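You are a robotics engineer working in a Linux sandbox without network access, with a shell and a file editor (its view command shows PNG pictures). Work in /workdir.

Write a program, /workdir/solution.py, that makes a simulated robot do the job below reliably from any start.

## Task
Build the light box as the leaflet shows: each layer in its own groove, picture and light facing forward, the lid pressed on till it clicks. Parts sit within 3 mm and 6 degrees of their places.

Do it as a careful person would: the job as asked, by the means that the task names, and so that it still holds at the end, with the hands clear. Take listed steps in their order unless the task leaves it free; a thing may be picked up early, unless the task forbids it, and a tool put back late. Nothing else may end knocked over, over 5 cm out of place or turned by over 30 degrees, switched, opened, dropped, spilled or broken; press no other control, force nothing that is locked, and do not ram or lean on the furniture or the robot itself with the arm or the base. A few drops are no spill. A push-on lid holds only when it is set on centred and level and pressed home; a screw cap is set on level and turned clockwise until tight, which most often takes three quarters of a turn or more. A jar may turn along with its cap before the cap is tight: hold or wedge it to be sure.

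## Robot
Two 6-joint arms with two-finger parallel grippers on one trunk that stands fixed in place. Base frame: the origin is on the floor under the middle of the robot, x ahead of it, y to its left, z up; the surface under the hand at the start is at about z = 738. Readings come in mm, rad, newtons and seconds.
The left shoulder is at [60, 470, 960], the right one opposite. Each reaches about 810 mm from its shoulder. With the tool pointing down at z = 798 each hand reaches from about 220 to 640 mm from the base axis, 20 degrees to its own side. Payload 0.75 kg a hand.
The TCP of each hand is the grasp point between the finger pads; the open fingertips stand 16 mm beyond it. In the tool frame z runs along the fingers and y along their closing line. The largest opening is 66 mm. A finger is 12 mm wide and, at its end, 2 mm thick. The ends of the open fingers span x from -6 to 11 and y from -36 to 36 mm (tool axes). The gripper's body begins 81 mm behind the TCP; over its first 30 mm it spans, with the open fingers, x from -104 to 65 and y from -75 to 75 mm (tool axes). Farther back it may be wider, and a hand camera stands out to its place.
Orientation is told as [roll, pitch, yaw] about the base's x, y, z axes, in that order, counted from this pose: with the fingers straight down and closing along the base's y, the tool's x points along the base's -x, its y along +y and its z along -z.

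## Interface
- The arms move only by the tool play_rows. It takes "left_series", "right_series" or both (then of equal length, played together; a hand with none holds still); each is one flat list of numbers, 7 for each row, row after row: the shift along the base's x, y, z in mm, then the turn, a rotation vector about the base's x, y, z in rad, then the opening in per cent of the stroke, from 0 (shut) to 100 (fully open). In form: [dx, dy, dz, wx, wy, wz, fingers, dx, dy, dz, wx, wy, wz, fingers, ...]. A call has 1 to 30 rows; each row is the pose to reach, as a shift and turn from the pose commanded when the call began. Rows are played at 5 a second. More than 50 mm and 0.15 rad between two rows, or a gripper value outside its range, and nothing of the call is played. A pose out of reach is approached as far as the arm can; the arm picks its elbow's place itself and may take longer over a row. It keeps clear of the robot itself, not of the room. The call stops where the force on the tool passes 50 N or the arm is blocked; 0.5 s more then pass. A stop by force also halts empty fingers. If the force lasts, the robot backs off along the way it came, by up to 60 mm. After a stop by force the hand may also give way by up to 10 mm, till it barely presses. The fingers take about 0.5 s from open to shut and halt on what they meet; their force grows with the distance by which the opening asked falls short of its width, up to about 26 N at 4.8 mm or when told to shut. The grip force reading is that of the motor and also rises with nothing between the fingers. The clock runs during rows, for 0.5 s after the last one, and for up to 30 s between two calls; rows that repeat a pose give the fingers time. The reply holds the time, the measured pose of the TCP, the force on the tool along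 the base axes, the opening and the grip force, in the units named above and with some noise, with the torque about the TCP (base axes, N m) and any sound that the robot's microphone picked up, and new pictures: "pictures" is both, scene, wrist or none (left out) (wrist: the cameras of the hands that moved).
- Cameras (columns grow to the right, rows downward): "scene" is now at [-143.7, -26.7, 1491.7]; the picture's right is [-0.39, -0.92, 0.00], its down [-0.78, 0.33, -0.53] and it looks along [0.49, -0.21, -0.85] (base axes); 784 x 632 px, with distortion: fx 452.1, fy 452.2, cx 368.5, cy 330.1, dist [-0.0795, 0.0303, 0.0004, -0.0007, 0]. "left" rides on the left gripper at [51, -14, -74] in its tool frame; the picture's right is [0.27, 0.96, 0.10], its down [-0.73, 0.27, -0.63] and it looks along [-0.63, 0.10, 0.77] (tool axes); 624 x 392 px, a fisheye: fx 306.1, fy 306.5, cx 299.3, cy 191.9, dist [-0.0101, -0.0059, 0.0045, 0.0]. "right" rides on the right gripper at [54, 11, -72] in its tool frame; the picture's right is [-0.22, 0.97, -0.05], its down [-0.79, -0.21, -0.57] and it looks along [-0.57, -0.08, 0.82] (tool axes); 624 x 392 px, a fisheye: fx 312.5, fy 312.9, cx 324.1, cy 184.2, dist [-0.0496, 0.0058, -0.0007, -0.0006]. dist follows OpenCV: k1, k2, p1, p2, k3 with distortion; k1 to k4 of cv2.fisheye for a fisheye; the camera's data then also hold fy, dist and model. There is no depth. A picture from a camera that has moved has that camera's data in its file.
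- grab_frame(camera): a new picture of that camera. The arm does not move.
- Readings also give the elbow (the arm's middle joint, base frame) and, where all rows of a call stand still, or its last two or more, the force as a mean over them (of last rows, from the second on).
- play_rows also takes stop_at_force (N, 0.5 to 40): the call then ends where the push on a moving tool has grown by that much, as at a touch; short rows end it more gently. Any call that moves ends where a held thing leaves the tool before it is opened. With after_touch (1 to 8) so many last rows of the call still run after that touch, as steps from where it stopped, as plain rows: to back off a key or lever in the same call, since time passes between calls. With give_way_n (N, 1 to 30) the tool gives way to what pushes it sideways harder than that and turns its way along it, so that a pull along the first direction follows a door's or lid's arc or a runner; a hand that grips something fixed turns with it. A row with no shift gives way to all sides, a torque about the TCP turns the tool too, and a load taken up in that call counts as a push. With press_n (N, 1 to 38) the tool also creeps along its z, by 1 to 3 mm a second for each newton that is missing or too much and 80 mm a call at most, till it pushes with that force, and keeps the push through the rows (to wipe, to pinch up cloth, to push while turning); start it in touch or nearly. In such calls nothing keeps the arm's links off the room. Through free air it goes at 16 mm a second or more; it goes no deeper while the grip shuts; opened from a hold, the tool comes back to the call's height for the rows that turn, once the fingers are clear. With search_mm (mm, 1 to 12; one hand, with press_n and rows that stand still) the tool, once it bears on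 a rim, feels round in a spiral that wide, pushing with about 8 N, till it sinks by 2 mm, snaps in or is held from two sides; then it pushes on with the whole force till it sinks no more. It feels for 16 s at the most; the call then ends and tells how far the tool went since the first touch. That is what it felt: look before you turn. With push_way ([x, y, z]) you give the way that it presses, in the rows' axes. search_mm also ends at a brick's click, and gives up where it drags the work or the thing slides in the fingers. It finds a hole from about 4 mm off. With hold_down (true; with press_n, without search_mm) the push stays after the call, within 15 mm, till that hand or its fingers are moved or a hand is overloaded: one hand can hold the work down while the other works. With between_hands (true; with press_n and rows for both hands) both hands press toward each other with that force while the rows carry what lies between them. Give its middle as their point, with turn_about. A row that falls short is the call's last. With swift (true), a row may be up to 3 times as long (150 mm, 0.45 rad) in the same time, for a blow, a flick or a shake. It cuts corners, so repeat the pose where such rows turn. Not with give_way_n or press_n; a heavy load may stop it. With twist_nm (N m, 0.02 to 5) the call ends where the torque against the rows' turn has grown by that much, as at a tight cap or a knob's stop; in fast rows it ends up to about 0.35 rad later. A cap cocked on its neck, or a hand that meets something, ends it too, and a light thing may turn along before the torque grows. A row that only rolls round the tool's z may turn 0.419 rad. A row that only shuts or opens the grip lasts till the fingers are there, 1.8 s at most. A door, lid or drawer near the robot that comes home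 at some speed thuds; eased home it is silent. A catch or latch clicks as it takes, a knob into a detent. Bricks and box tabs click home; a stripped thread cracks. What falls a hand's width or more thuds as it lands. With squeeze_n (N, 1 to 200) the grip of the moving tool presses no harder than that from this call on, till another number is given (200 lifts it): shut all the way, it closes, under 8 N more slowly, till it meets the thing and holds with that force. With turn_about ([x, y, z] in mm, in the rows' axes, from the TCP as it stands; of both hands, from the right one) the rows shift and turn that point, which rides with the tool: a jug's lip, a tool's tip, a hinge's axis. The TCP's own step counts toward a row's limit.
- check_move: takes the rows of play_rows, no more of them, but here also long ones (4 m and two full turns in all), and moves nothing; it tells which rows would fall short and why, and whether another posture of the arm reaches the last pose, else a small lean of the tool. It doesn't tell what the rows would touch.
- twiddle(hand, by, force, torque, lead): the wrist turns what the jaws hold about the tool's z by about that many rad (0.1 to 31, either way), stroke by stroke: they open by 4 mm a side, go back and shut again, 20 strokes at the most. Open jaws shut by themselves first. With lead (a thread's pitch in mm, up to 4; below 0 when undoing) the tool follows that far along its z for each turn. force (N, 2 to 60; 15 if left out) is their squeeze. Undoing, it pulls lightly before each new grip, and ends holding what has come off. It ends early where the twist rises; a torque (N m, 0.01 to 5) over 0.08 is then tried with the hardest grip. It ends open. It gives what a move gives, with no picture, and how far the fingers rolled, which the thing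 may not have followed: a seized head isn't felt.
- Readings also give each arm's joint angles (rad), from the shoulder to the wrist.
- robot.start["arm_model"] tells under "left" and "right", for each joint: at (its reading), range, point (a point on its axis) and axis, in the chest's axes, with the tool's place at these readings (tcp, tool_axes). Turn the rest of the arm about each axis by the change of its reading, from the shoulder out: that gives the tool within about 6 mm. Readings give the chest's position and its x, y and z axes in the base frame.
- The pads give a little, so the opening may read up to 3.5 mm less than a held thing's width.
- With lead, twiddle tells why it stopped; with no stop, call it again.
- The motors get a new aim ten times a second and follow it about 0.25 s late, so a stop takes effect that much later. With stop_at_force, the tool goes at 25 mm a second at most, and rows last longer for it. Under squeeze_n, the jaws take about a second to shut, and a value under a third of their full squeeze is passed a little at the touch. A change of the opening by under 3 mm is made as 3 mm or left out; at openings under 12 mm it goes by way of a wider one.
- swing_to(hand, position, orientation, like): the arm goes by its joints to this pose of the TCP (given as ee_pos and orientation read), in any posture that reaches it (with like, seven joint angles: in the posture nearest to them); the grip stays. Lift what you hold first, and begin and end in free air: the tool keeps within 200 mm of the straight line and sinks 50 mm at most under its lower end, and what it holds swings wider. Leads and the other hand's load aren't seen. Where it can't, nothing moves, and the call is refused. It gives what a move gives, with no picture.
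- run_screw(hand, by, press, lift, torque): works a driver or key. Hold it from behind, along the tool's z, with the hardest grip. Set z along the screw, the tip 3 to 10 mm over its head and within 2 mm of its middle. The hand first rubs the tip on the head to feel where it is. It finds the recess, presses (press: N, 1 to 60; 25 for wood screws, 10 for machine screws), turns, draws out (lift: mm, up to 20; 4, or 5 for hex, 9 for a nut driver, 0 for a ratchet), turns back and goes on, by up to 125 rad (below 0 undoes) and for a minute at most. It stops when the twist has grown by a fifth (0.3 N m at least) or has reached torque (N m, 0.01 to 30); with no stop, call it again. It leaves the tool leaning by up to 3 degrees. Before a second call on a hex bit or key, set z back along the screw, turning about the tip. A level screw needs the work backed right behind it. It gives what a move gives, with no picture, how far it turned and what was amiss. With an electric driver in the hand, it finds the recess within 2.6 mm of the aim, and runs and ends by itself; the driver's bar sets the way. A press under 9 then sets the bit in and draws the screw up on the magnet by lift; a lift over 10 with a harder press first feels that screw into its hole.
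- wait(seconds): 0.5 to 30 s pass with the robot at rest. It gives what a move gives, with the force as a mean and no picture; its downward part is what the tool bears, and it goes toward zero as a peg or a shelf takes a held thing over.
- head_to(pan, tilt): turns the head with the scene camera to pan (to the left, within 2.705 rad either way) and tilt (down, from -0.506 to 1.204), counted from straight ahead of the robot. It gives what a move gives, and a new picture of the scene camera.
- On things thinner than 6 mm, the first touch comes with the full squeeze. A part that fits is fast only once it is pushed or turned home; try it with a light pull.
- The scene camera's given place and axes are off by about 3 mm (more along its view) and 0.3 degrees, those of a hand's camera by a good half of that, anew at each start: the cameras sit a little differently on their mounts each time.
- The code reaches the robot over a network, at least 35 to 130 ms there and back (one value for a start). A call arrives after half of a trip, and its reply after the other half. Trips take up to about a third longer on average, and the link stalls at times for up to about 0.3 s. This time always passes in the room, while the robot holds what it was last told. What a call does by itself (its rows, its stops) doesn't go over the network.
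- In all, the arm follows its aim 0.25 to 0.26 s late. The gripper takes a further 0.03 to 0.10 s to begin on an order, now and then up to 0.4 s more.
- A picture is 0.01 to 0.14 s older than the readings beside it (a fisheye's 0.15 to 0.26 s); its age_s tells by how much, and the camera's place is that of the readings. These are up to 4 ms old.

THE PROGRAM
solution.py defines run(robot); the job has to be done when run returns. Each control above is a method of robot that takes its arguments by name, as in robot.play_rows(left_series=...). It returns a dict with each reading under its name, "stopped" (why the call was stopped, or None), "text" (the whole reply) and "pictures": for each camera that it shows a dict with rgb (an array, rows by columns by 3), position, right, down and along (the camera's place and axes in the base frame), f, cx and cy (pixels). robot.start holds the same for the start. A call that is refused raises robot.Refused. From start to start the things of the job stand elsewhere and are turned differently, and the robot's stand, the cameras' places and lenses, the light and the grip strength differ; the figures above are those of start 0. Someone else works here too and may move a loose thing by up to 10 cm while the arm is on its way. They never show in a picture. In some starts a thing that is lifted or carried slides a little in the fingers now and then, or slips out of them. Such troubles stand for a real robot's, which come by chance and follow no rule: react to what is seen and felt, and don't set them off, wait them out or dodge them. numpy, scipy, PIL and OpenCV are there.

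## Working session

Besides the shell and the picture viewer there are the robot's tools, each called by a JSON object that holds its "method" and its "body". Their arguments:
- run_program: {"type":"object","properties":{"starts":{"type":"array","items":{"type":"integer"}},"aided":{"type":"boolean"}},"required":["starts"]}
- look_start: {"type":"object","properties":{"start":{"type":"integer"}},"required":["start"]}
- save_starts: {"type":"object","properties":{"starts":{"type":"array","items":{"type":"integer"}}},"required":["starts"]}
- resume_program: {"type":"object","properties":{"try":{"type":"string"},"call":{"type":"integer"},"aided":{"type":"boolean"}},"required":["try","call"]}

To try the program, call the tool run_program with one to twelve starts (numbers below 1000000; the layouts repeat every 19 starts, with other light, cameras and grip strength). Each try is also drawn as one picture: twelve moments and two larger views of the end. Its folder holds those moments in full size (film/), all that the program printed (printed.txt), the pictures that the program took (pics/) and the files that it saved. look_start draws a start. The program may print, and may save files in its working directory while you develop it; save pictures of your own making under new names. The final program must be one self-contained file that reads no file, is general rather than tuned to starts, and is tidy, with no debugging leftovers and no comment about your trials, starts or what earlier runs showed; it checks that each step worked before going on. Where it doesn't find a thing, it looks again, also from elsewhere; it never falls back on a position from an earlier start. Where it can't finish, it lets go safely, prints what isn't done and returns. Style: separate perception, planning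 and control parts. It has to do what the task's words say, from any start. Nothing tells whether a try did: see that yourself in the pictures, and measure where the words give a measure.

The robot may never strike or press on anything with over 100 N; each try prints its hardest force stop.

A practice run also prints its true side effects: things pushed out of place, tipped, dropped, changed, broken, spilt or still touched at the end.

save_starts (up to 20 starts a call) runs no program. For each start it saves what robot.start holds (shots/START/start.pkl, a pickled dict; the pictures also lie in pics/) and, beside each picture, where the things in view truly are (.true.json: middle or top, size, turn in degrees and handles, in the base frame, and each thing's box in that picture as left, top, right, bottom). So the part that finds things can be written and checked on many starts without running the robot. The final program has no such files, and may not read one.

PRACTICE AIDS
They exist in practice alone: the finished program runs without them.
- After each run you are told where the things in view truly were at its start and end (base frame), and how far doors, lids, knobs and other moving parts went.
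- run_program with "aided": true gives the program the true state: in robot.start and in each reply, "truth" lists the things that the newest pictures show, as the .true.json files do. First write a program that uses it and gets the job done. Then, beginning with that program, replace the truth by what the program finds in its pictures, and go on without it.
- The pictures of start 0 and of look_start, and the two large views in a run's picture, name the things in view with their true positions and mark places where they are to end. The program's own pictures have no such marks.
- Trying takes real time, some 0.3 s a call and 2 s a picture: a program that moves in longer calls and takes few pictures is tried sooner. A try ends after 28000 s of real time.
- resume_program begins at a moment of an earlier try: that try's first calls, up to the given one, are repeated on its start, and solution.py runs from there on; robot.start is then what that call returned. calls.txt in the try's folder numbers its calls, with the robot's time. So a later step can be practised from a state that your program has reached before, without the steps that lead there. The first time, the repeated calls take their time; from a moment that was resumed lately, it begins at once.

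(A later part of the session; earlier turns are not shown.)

{"method": "run_program", "body": {"starts": [380240,380260,380280,380300,380320,380340,380360,412345,523456,634567,745678,856789]}}

```text
start 380240: the program ran to its end; ended at 504 s after 319 calls; force stops 0; side effects: none; picture: runs/025_start380240/film.png
truly, at the start (base frame, mm): fir tree layer middle [367.0, -48.0, 792.0], turned -105.0 degrees; light panel middle [575.0, -63.0, 792.0], turned 75.0 degrees; stag layer middle [495.0, 37.0, 792.0], turned -105.0 degrees; hill layer middle [474.0, -454.0, 792.0], turned -105.0 degrees; clear pane middle [273.0, -401.0, 792.0], turned -105.0 degrees; night sky layer middle [343.0, -539.0, 792.0], turned -105.0 degrees; light box lid middle [325.0, -211.0, 756.0], turned 92.0 degrees; light box case middle [445.0, -257.0, 798.0], turned -105.0 degrees; grey project board middle [403.0, -246.0, 746.0], turned -105.0 degrees; light box leaflet middle [653.0, -478.0, 871.0], turned -105.0 degrees
truly, at the end (base frame, mm): fir tree layer middle [438.0, -256.0, 802.0], turned -104.0 degrees; stag layer middle [427.0, -254.0, 802.0], turned -105.0 degrees; hill layer middle [449.0, -259.0, 802.0], turned -104.0 degrees; clear pane middle [415.0, -251.0, 802.0], turned -104.0 degrees; light box lid middle [444.0, -258.0, 862.0], turned 76.0 degrees; light box leaflet middle [653.0, -478.0, 871.0], turned -105.0 degrees
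The light box is built.

start 380260: the program ran to its end; ended at 586 s after 396 calls; force stops 0; side effects: none; picture: runs/025_start380260/film.png
truly, at the start (base frame, mm): fir tree layer middle [417.0, 181.0, 806.0], turned -80.0 degrees; light panel middle [620.0, 256.0, 806.0], turned 100.0 degrees; stag layer middle [500.0, 316.0, 806.0], turned -80.0 degrees; hill layer middle [692.0, -157.0, 806.0], turned -80.0 degrees; clear pane middle [479.0, -187.0, 806.0], turned -80.0 degrees; night sky layer middle [605.0, -294.0, 806.0], turned -80.0 degrees; light box lid middle [430.0, -4.0, 768.0], turned 77.0 degrees; light box case middle [580.0, 16.0, 812.0], turned -80.0 degrees
truly, at the end (base frame, mm): fir tree layer middle [573.0, 16.0, 816.0], turned -80.0 degrees; stag layer middle [561.0, 14.0, 816.0], turned -81.0 degrees; hill layer middle [584.0, 18.0, 816.0], turned -80.0 degrees; clear pane middle [549.0, 12.0, 816.0], turned -80.0 degrees; light box lid middle [580.0, 16.0, 878.0], turned 100.0 degrees; top plate middle [474.0, 779.0, 764.0], turned -80.0 degrees; pressure block middle [555.0, 782.0, 763.0], turned -32.0 degrees
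The light box is built.

start 380280: the program ran to its end; ended at 567 s after 342 calls; force stops 0; side effects: none; picture: runs/025_start380280/film.png
truly, at the start (base frame, mm): fir tree layer middle [349.0, 167.0, 808.0], turned -79.0 degrees; light panel middle [544.0, 241.0, 808.0], turned 100.0 degrees; stag layer middle [430.0, 297.0, 808.0], turned -80.0 degrees; hill layer middle [614.0, -150.0, 808.0], turned -79.0 degrees; clear pane middle [417.0, -187.0, 808.0], turned -80.0 degrees; night sky layer middle [532.0, -281.0, 808.0], turned -80.0 degrees; light box lid middle [374.0, -12.0, 772.0], turned 100.0 degrees; light box case middle [509.0, 13.0, 813.0], turned -80.0 degrees; grey project board middle [467.0, 5.0, 762.0], turned -80.0 degrees
truly, at the end (base frame, mm): fir tree layer middle [503.0, 11.0, 817.0], turned -79.0 degrees; stag layer middle [491.0, 9.0, 817.0], turned -80.0 degrees; hill layer middle [514.0, 14.0, 817.0], turned -80.0 degrees; clear pane middle [481.0, 8.0, 817.0], turned -80.0 degrees; light box lid middle [509.0, 13.0, 876.0], turned 101.0 degrees; top plate middle [396.0, 775.0, 769.0], turned -80.0 degrees; pressure block middle [488.0, 744.0, 768.0], turned -48.0 degrees; press parts board middle [445.0, 840.0, 765.0], turned -80.0 degrees; foil roll middle [528.0, 799.0, 779.0], turned -170.0 degrees
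The light box is built.

start 380300: the program ran to its end; ended at 577 s after 360 calls; force stops 0; side effects: none; picture: runs/025_start380300/film.png
truly, at the start (base frame, mm): fir tree layer middle [379.0, 75.0, 807.0], turned -104.0 degrees; light panel middle [596.0, 61.0, 807.0], turned 76.0 degrees; stag layer middle [511.0, 165.0, 807.0], turned -104.0 degrees; hill layer middle [495.0, -346.0, 807.0], turned -104.0 degrees; clear pane middle [284.0, -293.0, 807.0], turned -104.0 degrees; night sky layer middle [359.0, -436.0, 807.0], turned -104.0 degrees; light box lid middle [330.0, -113.0, 769.0], turned 84.0 degrees; light box case middle [462.0, -142.0, 813.0], turned -104.0 degrees; grey project board middle [418.0, -131.0, 759.0], turned -104.0 degrees; top plate middle [669.0, 594.0, 766.0], turned -104.0 degrees; hand wheel middle [694.0, 733.0, 780.0], turned 165.0 degrees; light box leaflet middle [713.0, -358.0, 878.0], turned -100.0 degrees
truly, at the end (base frame, mm): fir tree layer middle [455.0, -140.0, 817.0], turned -104.0 degrees; stag layer middle [444.0, -138.0, 817.0], turned -104.0 degrees; hill layer middle [467.0, -144.0, 817.0], turned -104.0 degrees; clear pane middle [431.0, -135.0, 817.0], turned -104.0 degrees; light box lid middle [462.0, -142.0, 879.0], turned 76.0 degrees
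The light box is built.

start 380320: the program ran to its end; ended at 605 s after 388 calls; force stops 0; side effects: none; picture: runs/025_start380320/film.png
truly, at the start (base frame, mm): fir tree layer middle [433.0, 98.0, 791.0], turned -92.0 degrees; light panel middle [640.0, 129.0, 791.0], turned 88.0 degrees; stag layer middle [539.0, 210.0, 791.0], turned -92.0 degrees; hill layer middle [627.0, -276.0, 791.0], turned -92.0 degrees; clear pane middle [417.0, -269.0, 791.0], turned -92.0 degrees; night sky layer middle [518.0, -388.0, 791.0], turned -92.0 degrees; light box lid middle [417.0, -73.0, 755.0], turned -78.0 degrees; light box case middle [555.0, -90.0, 797.0], turned -92.0 degrees; grey project board middle [512.0, -88.0, 745.0], turned -92.0 degrees; top plate middle [601.0, 672.0, 754.0], turned -92.0 degrees; hand wheel middle [596.0, 817.0, 768.0], turned 178.0 degrees
truly, at the end (base frame, mm): fir tree layer middle [547.0, -89.0, 801.0], turned -92.0 degrees; stag layer middle [536.0, -90.0, 801.0], turned -92.0 degrees; hill layer middle [560.0, -91.0, 801.0], turned -92.0 degrees; clear pane middle [524.0, -90.0, 801.0], turned -92.0 degrees; light box lid middle [555.0, -90.0, 861.0], turned -92.0 degrees; top plate middle [601.0, 672.0, 754.0], turned -92.0 degrees
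The light box is built.

start 380340: the program ran to its end; ended at 527 s after 318 calls; force stops 0; side effects: none; picture: runs/025_start380340/film.png
truly, at the start (base frame, mm): fir tree layer middle [326.0, 4.0, 797.0], turned -104.0 degrees; light panel middle [520.0, -5.0, 797.0], turned 79.0 degrees; stag layer middle [454.0, 94.0, 797.0], turned -103.0 degrees; hill layer middle [444.0, -407.0, 797.0], turned -104.0 degrees; clear pane middle [237.0, -357.0, 797.0], turned -103.0 degrees; night sky layer middle [313.0, -496.0, 797.0], turned -103.0 degrees; light box lid middle [284.0, -171.0, 760.0], turned 81.0 degrees; light box case middle [410.0, -207.0, 803.0], turned -103.0 degrees; grey project board middle [367.0, -197.0, 750.0], turned -103.0 degrees; light box leaflet middle [654.0, -395.0, 869.0], turned -104.0 degrees
truly, at the end (base frame, mm): fir tree layer middle [402.0, -207.0, 806.0], turned -104.0 degrees; stag layer middle [391.0, -203.0, 806.0], turned -103.0 degrees; hill layer middle [414.0, -209.0, 806.0], turned -104.0 degrees; clear pane middle [380.0, -200.0, 806.0], turned -104.0 degrees; light box lid middle [409.0, -208.0, 868.0], turned 76.0 degrees; top plate middle [604.0, 530.0, 759.0], turned -103.0 degrees
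The light box is built.

start 380360: the program ran to its end; ended at 569 s after 354 calls; force stops 0; side effects: none; picture: runs/025_start380360/film.png
truly, at the start (base frame, mm): fir tree layer middle [359.0, 88.0, 796.0], turned -78.0 degrees; light panel middle [550.0, 168.0, 796.0], turned 102.0 degrees; stag layer middle [431.0, 219.0, 796.0], turned -78.0 degrees; hill layer middle [632.0, -218.0, 796.0], turned -78.0 degrees; clear pane middle [438.0, -260.0, 796.0], turned -78.0 degrees; night sky layer middle [554.0, -350.0, 796.0], turned -78.0 degrees; light box lid middle [396.0, -87.0, 761.0], turned 111.0 degrees; light box case middle [522.0, -59.0, 802.0], turned -78.0 degrees; grey project board middle [481.0, -68.0, 751.0], turned -78.0 degrees
truly, at the end (base frame, mm): fir tree layer middle [515.0, -62.0, 805.0], turned -78.0 degrees; stag layer middle [504.0, -64.0, 805.0], turned -77.0 degrees; hill layer middle [526.0, -60.0, 805.0], turned -78.0 degrees; clear pane middle [493.0, -67.0, 805.0], turned -78.0 degrees; light box lid middle [521.0, -60.0, 864.0], turned 102.0 degrees; top plate middle [354.0, 742.0, 757.0], turned -90.0 degrees; pressure block middle [473.0, 708.0, 757.0], turned -72.0 degrees; hand wheel middle [349.0, 825.0, 771.0], turned -167.0 degrees; press parts board middle [433.0, 766.0, 754.0], turned -78.0 degrees; foil roll middle [519.0, 727.0, 768.0], turned -168.0 degrees; black thumb nut middle [430.0, 837.0, 753.0], turned -78.0 degrees
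The light box is built.

start 412345: the program ran to its end; ended at 556 s after 350 calls; force stops 0; side effects: none; picture: runs/025_start412345/film.png
truly, at the start (base frame, mm): fir tree layer middle [367.0, 13.0, 805.0], turned -103.0 degrees; light panel middle [578.0, 2.0, 805.0], turned 76.0 degrees; stag layer middle [494.0, 102.0, 805.0], turned -103.0 degrees; hill layer middle [484.0, -395.0, 805.0], turned -104.0 degrees; clear pane middle [278.0, -345.0, 805.0], turned -104.0 degrees; night sky layer middle [353.0, -483.0, 805.0], turned -104.0 degrees; light box lid middle [325.0, -157.0, 769.0], turned 72.0 degrees; light box case middle [450.0, -197.0, 811.0], turned -104.0 degrees; top plate middle [651.0, 543.0, 766.0], turned -104.0 degrees; hand wheel middle [674.0, 678.0, 780.0], turned 166.0 degrees; grey project board middle [407.0, -186.0, 759.0], turned -104.0 degrees; pressure block middle [717.0, 520.0, 765.0], turned -74.0 degrees; press parts board middle [727.0, 585.0, 762.0], turned -104.0 degrees; light box leaflet middle [712.0, -384.0, 878.0], turned -97.0 degrees; black thumb nut middle [755.0, 654.0, 760.0], turned -104.0 degrees
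truly, at the end (base frame, mm): fir tree layer middle [443.0, -194.0, 815.0], turned -103.0 degrees; stag layer middle [432.0, -192.0, 815.0], turned -103.0 degrees; hill layer middle [455.0, -197.0, 815.0], turned -103.0 degrees; clear pane middle [421.0, -190.0, 815.0], turned -103.0 degrees; light box lid middle [450.0, -196.0, 876.0], turned 77.0 degrees
The light box is built.

start 523456: the program ran to its end; ended at 557 s after 339 calls; force stops 0; side effects: none; picture: runs/025_start523456/film.png
truly, at the start (base frame, mm): fir tree layer middle [351.0, 100.0, 799.0], turned -104.0 degrees; light panel middle [561.0, 89.0, 799.0], turned 77.0 degrees; stag layer middle [474.0, 188.0, 799.0], turned -103.0 degrees; hill layer middle [466.0, -301.0, 799.0], turned -103.0 degrees; clear pane middle [269.0, -254.0, 799.0], turned -103.0 degrees; night sky layer middle [337.0, -388.0, 799.0], turned -103.0 degrees; light box lid middle [312.0, -87.0, 763.0], turned -98.0 degrees; light box case middle [436.0, -107.0, 804.0], turned -103.0 degrees; grey project board middle [394.0, -97.0, 753.0], turned -103.0 degrees
truly, at the end (base frame, mm): fir tree layer middle [430.0, -106.0, 808.0], turned -103.0 degrees; stag layer middle [418.0, -102.0, 808.0], turned -103.0 degrees; hill layer middle [441.0, -107.0, 808.0], turned -103.0 degrees; clear pane middle [407.0, -100.0, 808.0], turned -103.0 degrees; light box lid middle [436.0, -106.0, 868.0], turned -103.0 degrees
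The light box is built.

start 634567: the program ran to its end; ended at 529 s after 328 calls; force stops 0; side effects: none; picture: runs/025_start634567/film.png
truly, at the start (base frame, mm): fir tree layer middle [322.0, 18.0, 788.0], turned -94.0 degrees; light panel middle [523.0, 41.0, 788.0], turned 86.0 degrees; stag layer middle [429.0, 122.0, 788.0], turned -94.0 degrees; hill layer middle [496.0, -350.0, 788.0], turned -94.0 degrees; clear pane middle [295.0, -335.0, 788.0], turned -94.0 degrees; night sky layer middle [385.0, -454.0, 788.0], turned -94.0 degrees; light box lid middle [298.0, -157.0, 753.0], turned 86.0 degrees; light box case middle [433.0, -168.0, 794.0], turned -94.0 degrees; grey project board middle [391.0, -164.0, 743.0], turned -94.0 degrees
truly, at the end (base frame, mm): fir tree layer middle [426.0, -167.0, 797.0], turned -94.0 degrees; stag layer middle [415.0, -166.0, 797.0], turned -95.0 degrees; hill layer middle [437.0, -168.0, 797.0], turned -95.0 degrees; clear pane middle [404.0, -165.0, 797.0], turned -95.0 degrees; light box lid middle [433.0, -168.0, 856.0], turned 86.0 degrees; top plate middle [519.0, 598.0, 750.0], turned -94.0 degrees; hand wheel middle [520.0, 728.0, 763.0], turned 176.0 degrees; pressure block middle [580.0, 551.0, 749.0], turned -104.0 degrees; press parts board middle [583.0, 648.0, 747.0], turned -94.0 degrees
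The light box is built.

start 745678: the program ran to its end; ended at 545 s after 346 calls; force stops 0; side effects: none; picture: runs/025_start745678/film.png
truly, at the start (base frame, mm): fir tree layer middle [352.0, 166.0, 794.0], turned -83.0 degrees; light panel middle [534.0, 229.0, 794.0], turned 101.0 degrees; stag layer middle [441.0, 296.0, 794.0], turned -83.0 degrees; hill layer middle [606.0, -182.0, 794.0], turned -83.0 degrees; clear pane middle [398.0, -206.0, 794.0], turned -83.0 degrees; night sky layer middle [511.0, -313.0, 794.0], turned -83.0 degrees; light box lid middle [359.0, 32.0, 757.0], turned -167.0 degrees; light box case middle [508.0, -5.0, 800.0], turned -83.0 degrees; grey project board middle [464.0, -10.0, 746.0], turned -83.0 degrees
truly, at the end (base frame, mm): fir tree layer middle [501.0, -4.0, 804.0], turned -83.0 degrees; stag layer middle [489.0, -6.0, 804.0], turned -84.0 degrees; hill layer middle [512.0, -3.0, 804.0], turned -84.0 degrees; clear pane middle [477.0, -8.0, 804.0], turned -83.0 degrees; light box lid middle [507.0, -4.0, 866.0], turned -84.0 degrees; top plate middle [407.0, 718.0, 755.0], turned -98.0 degrees; pressure block middle [481.0, 671.0, 753.0], turned -98.0 degrees; foil roll middle [557.0, 698.0, 766.0], turned 172.0 degrees; press parts board middle [482.0, 771.0, 751.0], turned -98.0 degrees
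The light box is built.

start 856789: the program ran to its end; ended at 571 s after 358 calls; force stops 0; side effects: none; picture: runs/025_start856789/film.png
truly, at the start (base frame, mm): fir tree layer middle [420.0, 3.0, 800.0], turned -96.0 degrees; light panel middle [621.0, 19.0, 800.0], turned 84.0 degrees; stag layer middle [525.0, 104.0, 800.0], turned -96.0 degrees; hill layer middle [581.0, -369.0, 800.0], turned -96.0 degrees; clear pane middle [382.0, -348.0, 800.0], turned -96.0 degrees; night sky layer middle [468.0, -469.0, 800.0], turned -96.0 degrees; light box lid middle [382.0, -189.0, 765.0], turned 91.0 degrees; light box case middle [524.0, -186.0, 805.0], turned -96.0 degrees; grey project board middle [483.0, -181.0, 755.0], turned -96.0 degrees
truly, at the end (base frame, mm): fir tree layer middle [517.0, -185.0, 809.0], turned -96.0 degrees; stag layer middle [507.0, -183.0, 809.0], turned -96.0 degrees; hill layer middle [529.0, -186.0, 809.0], turned -96.0 degrees; clear pane middle [495.0, -182.0, 809.0], turned -96.0 degrees; light box lid middle [524.0, -185.0, 867.0], turned 84.0 degrees
The light box is built.
```

```bash
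cd /workdir && grep -c head_to runs/024*/calls.txt; sed -n 900,1400p solution.py
```

```text
runs/024_start380000/calls.txt:2
runs/024_start380020/calls.txt:1
runs/024_start380040/calls.txt:1
runs/024_start380060/calls.txt:2
runs/024_start380080/calls.txt:1
runs/024_start380100/calls.txt:1
runs/024_start380120/calls.txt:1
runs/024_start380140/calls.txt:1
runs/024_start380160/calls.txt:1
runs/024_start380180/calls.txt:1
runs/024_start380200/calls.txt:1
runs/024_start380220/calls.txt:1
        J, T = self.kin.jacobian(q), self.kin.forward(q)
        back, lever = T[:3, :3].T, T[:3, 3] - self.kin.shoulder
        base = np.block([[back, np.zeros((3, 3))], [back @ np.cross(np.eye(3), lever).T, back]])
        return np.hstack([J * self.OFFSET, J * self.FLEX * self.kin.load(q), base * self.BASE, np.diag(self.TOOL)])

    def nearness(self, a, b):
        return np.kron(np.exp(-0.5 * cdist(a, b, "sqeuclidean") / 0.6 ** 2), np.diag(self.LOCAL ** 2))

    def learn(self, q, error, covariance):
        self.samples.append((q, self.causes(q), error, covariance + np.diag(self.NOISE ** 2)))
        self.joints, causes, errors, noises = zip(*self.samples)
        self.known = np.vstack(causes)
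        self.precision = np.linalg.inv(self.known @ self.known.T + self.nearness(self.joints, self.joints)
                                       + block_diag(*noises))
        self.weights = self.precision @ np.concatenate(errors)

    def links(self, q):
        return self.causes(q) @ self.known.T + self.nearness([q], self.joints)

    def mean(self, q):
        return untwist(self.links(q) @ self.weights) if self.samples else np.eye(4)

    def spread(self, q):
        covariance = self.causes(q) @ self.causes(q).T + np.diag(self.LOCAL ** 2 + self.NOISE ** 2)
        if self.samples:
            covariance -= self.links(q) @ self.precision @ self.links(q).T
        return np.linalg.cholesky(covariance)


Glance = namedtuple("Glance", "arm shot hand")


class Eyes:
    """Keeps the kit's places, the hands' true poses and the grips up to date. The case is the landmark."""

    MOST_SURPRISE = 6.5  # standard deviations; a case that is seen farther off than this has been moved

    def __init__(self, robot, arms, kit):
        self.robot, self.arms, self.kit = robot, arms, kit
        self.overview, self.head_error = None, np.eye(4)

    def body(self, name, frame):
        return Body(SHAPES[name], frame, self.kit.scale)

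    def screens(self, without, glances=()):
        """All that can hide something, apart from the things named."""
        screens = [self.body(name, Frame(T)) for name, T in self.kit.things(without)]
        for arm in self.arms:
            hand = next((glance.hand for glance in glances if glance.arm is arm), None) or Frame(arm.pose())
            screens.append(Body(hand_shape(arm.width), hand, 1.0))
            if arm.held and arm.held not in without:
                screens.append(self.body(arm.held, Frame(arm.grip, parent=hand)))
        return screens

    def look_around(self, spot):
        """Turns the head to a spot and takes a picture."""
        way = spot - self.robot.start["pictures"]["scene"]["position"] * np.array([1, 0, 1])
        down = np.arctan2(-way[2], np.hypot(way[0], way[1]))
        self.robot.head_to(pan=float(np.arctan2(way[1], way[0])), tilt=float(min(down, 1.2)))
        self.robot.wait(seconds=0.5)
        view = View(self.robot.grab_frame(camera="scene")["pictures"]["scene"])
        self.overview = Shot(view, Frame(view.told @ self.head_error, [0.3 * DEG] * 3 + [2.5, 2.5, 4]))

    def look_from(self, arm):
        """Takes the overview with the camera of a hand."""
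        (glance,), _ = self.anchor([arm])
        self.overview = glance.shot

    def find_case(self):
        """Looks for the case in the overview, where it was last seen and anywhere. The first find sets the scale."""
        kit, first = self.kit, self.kit.case is None
        plan = Floorplan(self.overview, BOARD_LEVEL if first else kit.case[2, 3], (220, -650), (800, 650))
        found = [place for _, place in plan.find("case", np.arange(-48, 49, 4) * DEG, kit.scale)[:1]]
        best = 0.45, None
        for place in found if first else [kit.case] + found:
            frame = Frame(place, [0, 0, 3 * DEG, 8, 8, 7, 0.03] if first else [0, 0, 5 * DEG, 25, 25, 0])
            fit = Fit([self.overview], [self.body("case", frame)], [frame], [] if first else self.screens(["case"]))
            match = fit.solve(4, 0.7, slide=0 if first else 48)
            if match.share > best[0] and match.count > 30:
                best = match.share, frame
        if best[1] is not None:
            kit.case, kit.scale = best[1].world(), kit.scale * best[1].growth()
        return best[1] is not None

    def find_part(self, name):
        """Looks in the overview for a part that stands free: first by its colours, then by its edges."""
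        kit = self.kit
        plan = Floorplan(self.overview, kit.case[2, 3], kit.case[:2, 3] - (330, 480), kit.case[:2, 3] + (250, 480))
        turns = heading(kit.case) + (np.arange(-90, 90, 5) if name == "lid" else np.arange(-40, 41, 4)) * DEG
        found = plan.find(name, turns, kit.scale)
        if name == "panel":
            found += [(score, back @ pose(rz(np.pi))) for score, back in plan.find("panel back", turns, kit.scale)]
        best = 1.1, None
        for score, place in found:
            frame = Frame(place, [0, 0 if name == "lid" else 2 * DEG, 4 * DEG, 4, 3, 0])
            fit = Fit([self.overview], [self.body(name, frame)], [frame], [self.body("holder", Frame(place))])
            share = fit.settle(3).match().share
            if share > 0.6 and score + share > best[0] and not kit.in_case(frame.world()):
                best = score + share, frame.world()
        if best[1] is not None:
            kit.note(name, best[1])
        return best[1] is not None

    def read_leaflet(self):
        """Reads the order of the layers, and tells whether it could.

        The steps show the case, the panel, the pictures, the pane and the lid; what a step adds is in full colour.
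        """
        kit = self.kit
        steps = leaflet_steps(self.overview, kit.case @ LEAFLET)[2:-2]
        if len(steps) != len(PICTURES):
            return False
        amounts = np.array([[np.mean(likeness(name, step.colours, 2) * ramp(step.colours.mean(1), 0.7, 0.4))
                             for name in PICTURES] for step in steps])
        shown = amounts > 0.7 * amounts.max(0)
        if np.all(shown.sum(0) == 1) and np.all(shown.sum(1) == 1):
            kit.order = ["panel", *(PICTURES[k] for k in shown.argmax(1)), "pane", "lid"]
            return True
        return False

    def glance(self, arm):
        arm.rest()
        view = View(self.robot.grab_frame(camera=arm.side)["pictures"][arm.side])
        hand = Frame(arm.pose(), 1.5 * arm.error.spread(arm.q))
        return Glance(arm, Shot(view, Frame(arm.mount, parent=hand)), hand)

    def register(self, glance, glances):
        """Finds where a hand is from how it sees the case."""
        hand, prior = glance.hand, glance.hand.basis
        loose = Frame(self.kit.case, [0.2 * DEG, 0.2 * DEG, 0.7 * DEG, 2.5, 2.5, 0.5])
        fit = Fit([glance.shot], [self.body("case", loose)], [hand, loose], self.screens(["case"], glances))
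        if fit.match().count < 45:
            return False
        sure = norm(prior[:3].ravel()) < 1.5 * DEG
        match = fit.solve(9, 0.8, 2) if sure else Match(0, 0)
        if match.share < 0.7:
            fit.put(0 * fit.get())
            match = fit.solve(10, 0.8, slide=24 if sure else 48)
        if match.share < 0.6 or match.count < 40 or norm(fit.get()) > self.MOST_SURPRISE:
            fit.put(0 * fit.get())
            return False
        hand.T, hand.x = self.kit.case @ inv(loose.world()) @ hand.world(), 0 * hand.x
        return True

    def learn(self, glance, glances, name="case", place=None):
        """Adds a glance that is fitted to a thing to what is known of its arm's reading error."""
        arm, hand = glance.arm, glance.hand
        free = Frame(hand.world(), [3 * DEG] * 3 + [10] * 3)
        thing = self.body(name, Frame(self.kit.case if place is None else place))
        shot = Shot(glance.shot.view, Frame(arm.mount, parent=free))
        Fit([shot], [thing], [free], self.screens([name], glances)).climb(2)
        found = free.world() if place is None else hand.world()
        arm.error.learn(arm.q, twist(inv(arm.read) @ found), free.covariance[:6, :6] / 2)
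        hand.reset(found, 1.5 * arm.error.spread(arm.q))

    def calibrate(self):
        """Sets the kit's scale and height by the overview and both hands' views of the case."""
        kit = self.kit
        glances = [self.glance(arm) for arm in self.arms]
        seen = [glance for glance in glances if self.register(glance, glances)]
        for glance in seen:
            hand = glance.hand
            hand.T, hand.x = glance.arm.pose(), np.linalg.solve(hand.basis[:6], twist(inv(glance.arm.pose()) @ hand.T))
        frame = Frame(kit.case, [0, 0, 2 * DEG, 8, 8, 7, 0.02])
        Fit([self.overview] + [glance.shot for glance in seen], [self.body("case", frame)],
            [frame, self.overview.frame] + [glance.hand for glance in seen],
            self.screens(["case"], glances)).climb(2).climb(2)
        kit.case, kit.scale = frame.world(), kit.scale * frame.growth()
        self.head_error = inv(self.overview.view.told) @ self.overview.frame.world()
        for glance in seen:
            self.learn(glance, glances)
        return seen

    def anchor(self, arms):
        """Takes a picture with each of these hands and ties it to the case where that is in view."""
        glances = [self.glance(arm) for arm in arms]
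        seen = [glance for glance in glances if self.register(glance, glances)]
        for glance in seen:
            self.learn(glance, glances)
        return glances, seen

    def refine(self, name, glances):
        """Measures a loose part more closely, by the overview and the glances that show it."""
        frame = Frame(self.kit.loose[name], [0, 0 if name == "lid" else 2 * DEG, 2 * DEG, 3, 3, 0])
        shots = [self.overview] + [glance.shot for glance in glances]
        fingers = [Body(hand_shape(STROKE), glance.hand, 1.0) for glance in glances]
        Fit(shots, [self.body(name, frame)], [frame], self.screens([name]) + fingers).settle(7)
        self.kit.note(name, frame.world())

    def sight(self, arm, name, place, prior):
        """Measures a part from the hand that is about to take it."""
        (glance,), seen = self.anchor([arm])
        glance.hand.reset(glance.hand.world(), prior.doubt * arm.error.spread(arm.q))
        middle = shift(z=0.75 * extent(name)[1, 2] * self.kit.scale)
        frame = Frame(place @ middle, prior.spread, tail=inv(middle))
        fit = Fit([glance.shot], [self.body(name, frame)], [frame, glance.hand], self.screens([name], [glance]))
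        match = fit.solve(24, 0.7)
        if match.share < prior.share or match.count < 20:
            raise Trouble("it is not where it was")
        if not seen:
            self.learn(glance, [glance], name, frame.world())
        return arm.pose() @ inv(glance.hand.world()) @ frame.world()

    def find_in_hand(self, holder, hand, shots, screens):
        """The grip that suits the shots best, or None. It looks farther afield for a part that may have slid."""
        lid, best = holder.held == "lid", (0.0, None)
        spread = [3 * DEG] * 3 + [4, 2, 4] if lid else [0.8 * DEG, 5 * DEG, 0.8 * DEG, 4, 1, 4]
        grip = holder.grip if lid else between_pads(holder.grip)
        slides = np.random.default_rng(0).normal(size=(12, 6)) * (0, 12 * DEG, 0, 10, 0, 8)
        for tries, slide in [(4, np.zeros(6))] + [(1, slide) for slide in slides]:
            frame, hand.x = Frame(untwist(slide), spread, hand, grip), 0 * hand.x
            share = Fit(shots, [self.body(holder.held, frame)], [frame, hand], screens).solve(18, 0.7, tries).share
            merit = share - 0.1 * ramp(norm(frame.local()[:3, 3] - grip[:3, 3]), 3, 10)
            if merit > best[0] + 0.03 and share > 0.45:
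                best = merit, frame, hand.x
            if share > 0.7:
                break
        if best[1] is not None:
            hand.x = best[2]
        return best[1]

    def gauge(self, holder, watcher):
        """Measures the held part against the case, with the cameras of both hands, and corrects the grip."""
        glances, seen = self.anchor([watcher, holder])
        if not seen:
            raise Trouble("the case is not where it was")
        name, hand = holder.held, glances[1].hand
        shots, screens = [glance.shot for glance in glances], self.screens([name], glances)
        frame = self.find_in_hand(holder, hand, shots if name == "lid" else shots[:1], screens)
        if frame is None:
            return None
        part = self.body(name, frame)
        Fit(shots, [part], [frame, hand], screens).settle(7)
        Fit(shots, [part, self.body("case", Frame(self.kit.case))], [frame] + [glance.hand for glance in glances],
            self.screens([name, "case"], glances)).climb(3).climb(2)
        holder.grip = inv(holder.pose()) @ frame.world()
        return frame.world()

    def inspect(self, name, seat):
        """How high a part that was let go stands over its seat, or None where it isn't seen there."""
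        glances, seen = self.anchor(self.arms)
        shots, best = [glance.shot for glance in seen], (0.46, None)
        for height in (0, 10, 20) if seen else ():
            frame = Frame(seat @ shift(z=height), [0.7 * DEG, 0.3 * DEG, 0.3 * DEG, 0.5, 0.7, 3])
            fit = Fit(shots, [self.body(name, frame)], [frame], self.screens([name], glances))
            share = fit.solve(5, 0.6, 2).share - 0.006 * height
            if share > best[0]:
                best = share, (inv(seat) @ frame.world())[2, 3]
        return best[1]


# ======================================================================== planning

Grasp = namedtuple("Grasp", "pose way cost pivot", defaults=(0.0, np.zeros(3)))
Step = namedtuple("Step", "arm grasp place")
HOVER = 26.0  # how high over the rim a part is first shown to the cameras


def gap(a, b):
    return (cdist(a[:, :3], b[:, :3]) - a[:, 3:] - b[:, 3]).min()


def leaning(lean, camera):
    """Tool axes with the fingers closing along x and the hand leaning toward y; `camera` (1 or -1) picks its side."""
    along = -np.array([0, np.sin(lean), np.cos(lean)])
    return np.column_stack([np.cross(camera * X, along), camera * X, along])


def layer_grasps(name, scale):
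    """Ways to pinch the border of a layer; `way` leads from the part to the hand."""
    half, top, bite = LAYER_HALF * scale, LAYER_HEIGHT * scale, FRAME_BITE if name in FRAMES else BITE
    options = [((0, y, top), Z, 0, bite, 0.3 + abs(y) / 100) for y in (-45, -22, 0, 22, 45)]
    for s in (-1, 1):
        options += [((0, s * y, top), Z, s * lean, bite, ((lean - 28) / 40) ** 2 + (y / 70) ** 2)
                    for y in (0, 25, 48) for lean in (10, 20, 30, 40, 48, 56)]
        options += [((0, s * (half - 5), top), Z, s * lean, 15, 2.0) for lean in (40, 48, 54, 59, 64)]
        options += [((0, s * half, z), s * Y, s * lean, bite - 2.5, 0.8)
                    for z in (0.5 * top, top - 18) for lean in (55, 72, 90)]
        options += [((0, s * 30, 0), -Z, s * lean, bite, 0.4) for lean in (135, 160)]
    grasps = []
    for (spot, way, lean, bite, cost), camera in itertools.product(options, (1, -1)):
        R = leaning(lean * DEG, camera)
        depth = FINGERTIP * -(way @ R[:, 2]) - bite
        grasps.append(Grasp(pose(R, spot + way * depth), way, cost + max(0.0, -way @ R[:, 0]), spot - 7.5 * way))
    return grasps


def lid_grasps(scale):
    grasps = []
    for turn, lean, camera in grid(np.arange(0, 360, 15), (0, 15, 28, 37), (1, -1)):
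        R = rz(turn * DEG) @ leaning(lean * DEG, camera)
        height = LID_HEIGHT * scale + 3.5 + FINGERTIP * np.cos(lean * DEG) + 4 * np.sin(lean * DEG)
        spot = Z * height - R[:, 2] * (1, 1, 0) * 9
        grasps.append(Grasp(pose(R, spot), Z, ((lean - 10) / 40) ** 2 + max(0.0, -R[2, 0])))
    return grasps


def grasping(place, grasp, slant=0.0, back=0.0):
    """The tool pose for a grasp, slanted about the part's top edge and drawn back along the grasp's way."""
    return place @ pose(ry(slant), grasp.pivot + back * grasp.way) @ pose(p=-grasp.pivot) @ grasp.pose


def release_height(grasp, scale):
    """How high over its seat a layer is when the fingertips, with the tool at this pose on it, reach the rim."""
    return (CASE_HEIGHT - CASE_FLOOR) * scale - 1 - apply(grasp, FINGERTIP * Z)[2]


def least_slant(arm, place, grasp):
    """How far a hand has to slant toward its shoulder to reach the top edge of a distant layer."""
    toward = np.sign(place[:3, 0] @ (arm.kin.shoulder - place[:3, 3]))
    for slant in toward * np.arange(41 if grasp.way[2] > 0 and grasp.pivot.any() else 0) * DEG:
        poses = [grasping(place, grasp, slant, back) for back in (0, HOLDER_HEIGHT)]
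        if all(arm.kin.spare(T) > -20 and arm.kin.spare(arm.reading_for(T)) > 0.5 for T in poses):
            return slant
    return 0.0


class Room:
    """Boxes that the arms keep clear of, and the berth that each is given in passing."""

    FAR = 3000.0
    BOARD_AND_LEAFLET = (-FAR, 0), (140, 60), (168, 150), (190, 285)  # as steps: from how far back, and how high
    TRUNK = (-FAR, -FAR, -FAR), (150, FAR, 865)
    PEDESTAL = (-112, -66, -FAR), (112, 66, -52)  # three of these make the round base under a shoulder

    def __init__(self, kit, arms, without=()):
        far = self.FAR
        work = [(T, *(extent(name) * kit.scale)) for name, T in kit.things(without)]
        work += [(kit.case, (x, -far, -far), (far, far, z)) for x, z in self.BOARD_AND_LEAFLET]
        body = [(np.eye(4), *self.TRUNK)]
        body += [(pose(rz(turn * DEG), arm.kin.shoulder), *self.PEDESTAL) for arm in arms for turn in (0, 60, 120)]
        self.berths = np.array([28.0] * len(work) + [43.0] * len(body))
        self.back = np.array([inv(box[0]) for box in work + body])
        self.low, self.high = (np.array([box[k] for box in work + body], float)[:, None] for k in (1, 2))

    def clearances(self, balls):
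        points = balls[:, :3] @ self.back[:, :3, :3].transpose(0, 2, 1) + self.back[:, None, :3, 3]
        return (norm(points - np.clip(points, self.low, self.high)) - balls[:, 3]).min(1)


class Planner:
    """Chooses grasps, handovers, viewpoints and ways through free air. A new attempt gets other grasps and views."""

    ASIDE = 0, 0, 14, -14, 25, -25  # degrees by which the viewpoints are moved in each attempt

    def __init__(self, arms, kit):
        self.arms, self.kit, self.attempt = arms, kit, 0

    def varied(self, grasps):
        extras = np.random.default_rng(self.attempt).uniform(0, 0.4 * self.attempt, len(grasps))
        return [grasp._replace(cost=grasp.cost + extra) for grasp, extra in zip(grasps, extras)]

    def other(self, arm):
        return self.arms[arm is self.arms[0]]

    def balls(self, arm, q, width=None):
        """Balls that cover an arm, its hand and what it holds."""
        elbow, wrist, T = arm.kin.links(q)
        shares = np.linspace(0, 1, 7)[:, None]
        limbs = np.vstack([elbow + (wrist - elbow) * shares, elbow + (arm.kin.shoulder - elbow) * shares[1:4]])
        balls = [np.column_stack([limbs, np.full(len(limbs), 42.0)]),
                 moved(T, hand_balls(arm.width if width is None else width))]
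        if arm.held:
            balls.append(moved(T @ arm.grip, part_balls(arm.held, self.kit.scale)))
        return np.vstack(balls)

    def strain(self, arm, poses, room, margin, balls):
        """The cost of taking up these poses: infinite where one is out of reach or too near to something."""
        cost = 0.0
        for T in poses:
            q = arm.joints_for(T)
            if q is None or np.any(room.clearances(moved(T, balls)) < margin):
                return np.inf
            spare = arm.kin.spare(arm.kin.forward(q))
            limit = min((q - arm.kin.low).min(), (arm.kin.high - q).min(), q[4] - 0.22)
            cost = max(cost, 0.8 * ramp(spare, 30, 0) + ramp(spare, 7, 0) + 0.8 * ramp(limit, 0.25, 0))
        return cost

    def pick_cost(self, arm, grasp, place, room):
        slant = least_slant(arm, place, grasp)
        poses = [grasping(place, grasp, slant, back) for back in (0, HOLDER_HEIGHT if slant else BITE + 18)]
        strain = self.strain(arm, poses + [shift(z=HOLDER_HEIGHT) @ poses[0]], room, 7, hand_balls(30))
        return strain + grasp.cost + 14 * abs(slant) + 22 * slant ** 2

    def place_cost(self, arm, grasp, groove, room):
        if grasp.way[2] < 1:
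            return np.inf
        heights = (CASE_HEIGHT - CASE_FLOOR) * self.kit.scale + HOVER, release_height(grasp.pose, self.kit.scale)
        poses = [grasping(self.kit.seat(groove, height), grasp) for height in heights]
        return 1.5 * self.strain(arm, poses, room, 7, HAND_BALLS) + grasp.cost

    def meeting(self, giver, given, taker, taken, room):
        """Where to hold a layer so that the other hand can take it, or None."""
        if min(gap(moved(given.pose, hand_balls(30)), moved(grasping(np.eye(4), taken, back=back), hand_balls(30)))
               for back in (0, 50)) < 22:
            return None
        if gap(moved(grasping(np.eye(4), given, back=50), hand_balls(30)), moved(taken.pose, hand_balls(30))) < 22:
            return None
        left, right = (given, taken) if giver.side == "left" else (taken, given)
        wrists = [apply(grasp.pose, (0, 0, -200)) for grasp in (left, right)]
        across, middle = unit(wrists[0] - wrists[1]), (left.pose[:3, 3] + right.pose[:3, 3]) / 2
        up = np.cross(X, across)
        up *= np.sign(up @ (wrists[0] - middle) + 1e-6)
        R = np.array([np.cross(across, up), across, up])
        for x, height, turn in ((330, 290, 0), (330, 290, 20), (330, 290, -20), (400, 330, 0), (260, 330, 0)):
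            place = pose(rx(turn * DEG) @ R, (x, 0, self.kit.case[2, 3] + height)) @ pose(p=-middle)
            if all(self.strain(arm, [grasping(place, grasp, back=back) for back in (0, 50)], room, 25, HAND_BALLS) < 0.5
                   for arm, grasp in ((giver, given), (taker, taken))):
                return place
        return None

    def layer_steps(self, name, groove, holder=None):
        """The cheapest chain of grasps that brings a layer to its groove: a pick, then handovers."""
        kit, grasps = self.kit, self.varied(layer_grasps(name, self.kit.scale))
        room = Room(kit, self.arms, [name, *kit.seated])
        order, queue, closed = itertools.count(), [], set()
        if holder:
            grasp = Grasp(inv(holder.grip), holder.way)
            queue.append((0.0, next(order), [Step(holder, grasp, holder.pose() @ holder.grip)], False))
        else:
            for arm, grasp in itertools.product(self.arms, [grasp for grasp in grasps if grasp.way[2] >= 0]):
                cost = self.pick_cost(arm, grasp, upright(kit.loose[name]), room)
                heapq.heappush(queue, (cost, next(order), [Step(arm, grasp, kit.loose[name])], False))
        while queue and queue[0][0] < np.inf:
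            cost, _, steps, complete = heapq.heappop(queue)
            if complete:
                return steps
            arm, grasp, place = steps[-1]
            if (arm, id(grasp)) in closed:
                continue
            if place is None:
                place = self.meeting(steps[-2].arm, steps[-2].grasp, arm, grasp, room)
                if place is None:
                    continue
                steps = steps[:-1] + [Step(arm, grasp, place)]
            closed.add((arm, id(grasp)))
            heapq.heappush(queue, (cost + self.place_cost(arm, grasp, groove, room), next(order), steps, True))
            for taken in grasps:
                step = Step(self.other(arm), taken, None)
                heapq.heappush(queue, (cost + 2.5 + taken.cost, next(order), steps + [step], False))
        raise Trouble("no hand can bring it to the case")

    def lid_step(self, holder=None):
        """The grasp for the lid, and its seat, which it fits either way round."""
        kit = self.kit
        room, best = Room(kit, self.arms, ["lid"]), (np.inf, None, None)
        if holder:
            place, options = holder.pose() @ holder.grip, [(holder, Grasp(inv(holder.grip), Z))]
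        else:
            place, options = kit.loose["lid"], itertools.product(self.arms, self.varied(lid_grasps(kit.scale)))
        for arm, grasp in options:
            pick = 0.0 if holder else self.pick_cost(arm, grasp, place, room)
            for turn in (0, np.pi) if pick < best[0] else ():
                seat = kit.seat(None) @ pose(rz(turn))
                poses = [grasping(seat, grasp, back=back) for back in (-10, 40)]
                cost = pick + 1.5 * self.strain(arm, poses, room, 7, HAND_BALLS)
                cost += 0.3 * norm(twist(inv(seat) @ place)[:3])
                if cost < best[0]:
                    best = cost, Step(arm, grasp, place), seat
        if best[1] is None:
            raise Trouble("no hand can bring it to the case")
        return best[1:]

    def resting_place(self, arm):
        """A free spot on the board where the held part can be laid down, or None."""
        kit, room = self.kit, Room(self.kit, self.arms)
        box = corners(*extent(arm.held)) * kit.scale
        leans = [0] if arm.held == "lid" else [65, -65, 115, -115, 45, -45, 135, -135]
        spots = grid(leans, (-135, -80, 0, 80), np.arange(-300, 301, 50), np.arange(0, 360, 45))
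        for lean, x, y, turn in spots:
            R = rz(turn * DEG) @ ry(lean * DEG)
            place = kit.case @ pose(R, (x, y, -(box @ R[2]).min()) - R @ box.mean(0) * (1, 1, 0))
            poses = [shift(z=height) @ place @ inv(arm.grip) for height in (0, 120)]
            if (room.clearances(moved(shift(z=10) @ place, part_balls(arm.held, kit.scale))).min() > 0
                    and self.strain(arm, poses, room, 5, HAND_BALLS) < 1):
                return place
        return None

    def viewpoint(self, arm, choices, costs, stance, target, others):
        """The best joints from which a hand can see a target, or None.

        `stance` turns a choice into the tool's axes, the distance, and the angle of sight over the fingertips.
        """
        room, eye, best = Room(self.kit, self.arms), arm.mount[:3, 3], (np.inf, None)
        for index in np.argsort(costs):
            if costs[index] > best[0]:
                break
            R, distance, over = stance(*choices[index])
            T = pose(R, target - R @ (eye + ry(over) @ unit(-eye) * distance))
            if self.strain(arm, [T], room, room.berths, hand_balls(STROKE)) < 0.6:
                q = arm.joints_for(T)
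                cost = costs[index] + 0.5 * abs(q[3] - arm.q[3]) + max(0.0, abs(q[3]) - 2)
                if cost < best[0] and all(gap(self.balls(arm, q, STROKE), balls) > 45 for balls in others):
                    best = cost, q
        return best[1]

    def watchpost(self, arm, spot, others, round_by):
        """Joints with which a hand looks down on a spot, from so many degrees round to its own side."""
        side, case = np.sign(arm.kin.shoulder[1]), self.kit.case
        axes = np.column_stack([Z, -Y, X]) @ rot(np.cross(unit(-arm.mount[:3, 3]), Z) * 1.06)
```

View /workdir/runs/024_start380060/film.png

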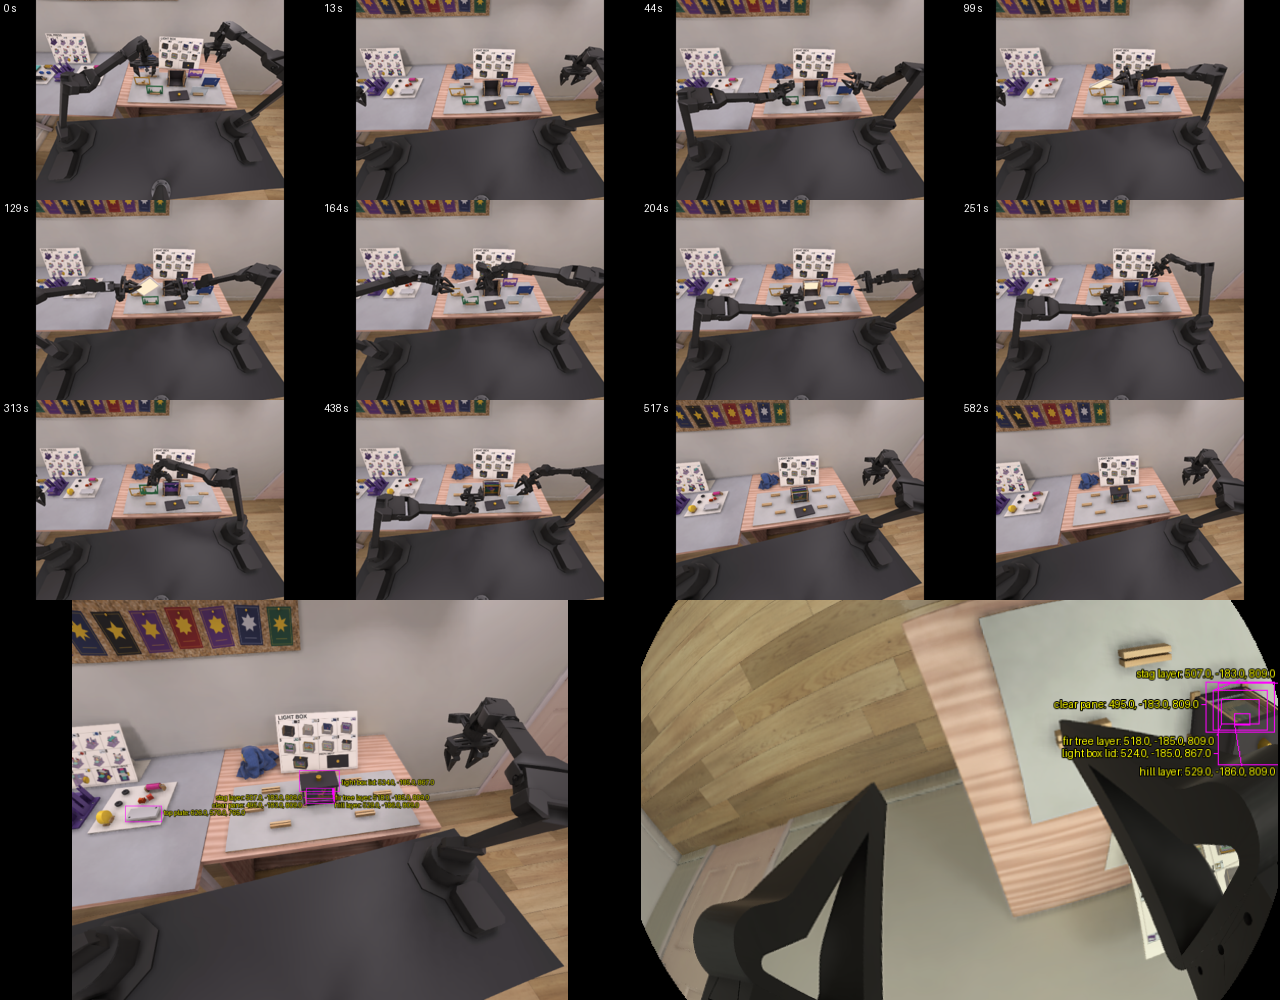

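```bash
cd /workdir && grep -c head_to runs/025*/calls.txt; for d in runs/024* runs/025*; do n=$(grep -c head_to $d/calls.txt); if [ $n -gt 1 ]; then echo "== $d"; grep -n -B9 -A3 head_to $d/calls.txt | tail -n +5 | cut -c1-170; fi; done; cat runs/02[45]*/printed.txt | sort | uniq -c; ls runs/024_start380000
```

```text
runs/025_start380240/calls.txt:1
runs/025_start380260/calls.txt:1
runs/025_start380280/calls.txt:1
runs/025_start380300/calls.txt:1
runs/025_start380320/calls.txt:1
runs/025_start380340/calls.txt:1
runs/025_start380360/calls.txt:1
runs/025_start412345/calls.txt:2
runs/025_start523456/calls.txt:1
runs/025_start634567/calls.txt:1
runs/025_start745678/calls.txt:1
runs/025_start856789/calls.txt:1
== runs/024_start380000
5:5 8.1 s head_to
6-6 9.2 s wait
7-7 9.2 s grab_frame
8-8 16.5 s play_rows
--
42-42 82.5 s play_rows
43-43 83.9 s play_rows
44-44 85.2 s play_rows
45-45 86.6 s play_rows
46-46 88.5 s play_rows
47-47 89.9 s play_rows
48-48 90.9 s wait
49-49 96.8 s play_rows
50-50 97.8 s wait
51:51 99.1 s head_to
52-52 100.2 s wait
53-53 100.2 s grab_frame
54-54 109.5 s play_rows
== runs/024_start380060
5:5 11.7 s head_to
6-6 12.8 s wait
7-7 12.9 s grab_frame
8-8 20.4 s play_rows
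--
320-320 499.3 s wait
321-321 500.7 s play_rows
322-322 502.1 s play_rows
323-323 504.1 s play_rows
324-324 506.3 s play_rows
325-325 507.7 s play_rows
326-326 508.8 s wait
327-327 514.6 s play_rows
328-328 515.7 s wait
329:329 516.8 s head_to
330-330 517.9 s wait
331-331 518.0 s grab_frame
332-332 524.1 s play_rows
== runs/025_start412345
5:5 8.4 s head_to
6-6 9.5 s wait
7-7 9.6 s grab_frame
8-8 17.1 s play_rows
--
26-26 46.3 s grab_frame
27-27 46.4 s grab_frame
28-28 51.3 s play_rows
29-29 57.3 s play_rows
30-30 60.9 s play_rows
31-31 61.9 s wait
32-32 68.0 s play_rows
33-33 69.2 s play_rows
34-34 70.3 s wait
35:35 71.6 s head_to
36-36 72.7 s wait
37-37 72.8 s grab_frame
38-38 79.9 s play_rows
     24 The light box is built.
calls.txt
film
film.png
pics
printed.txt
solution.py
```

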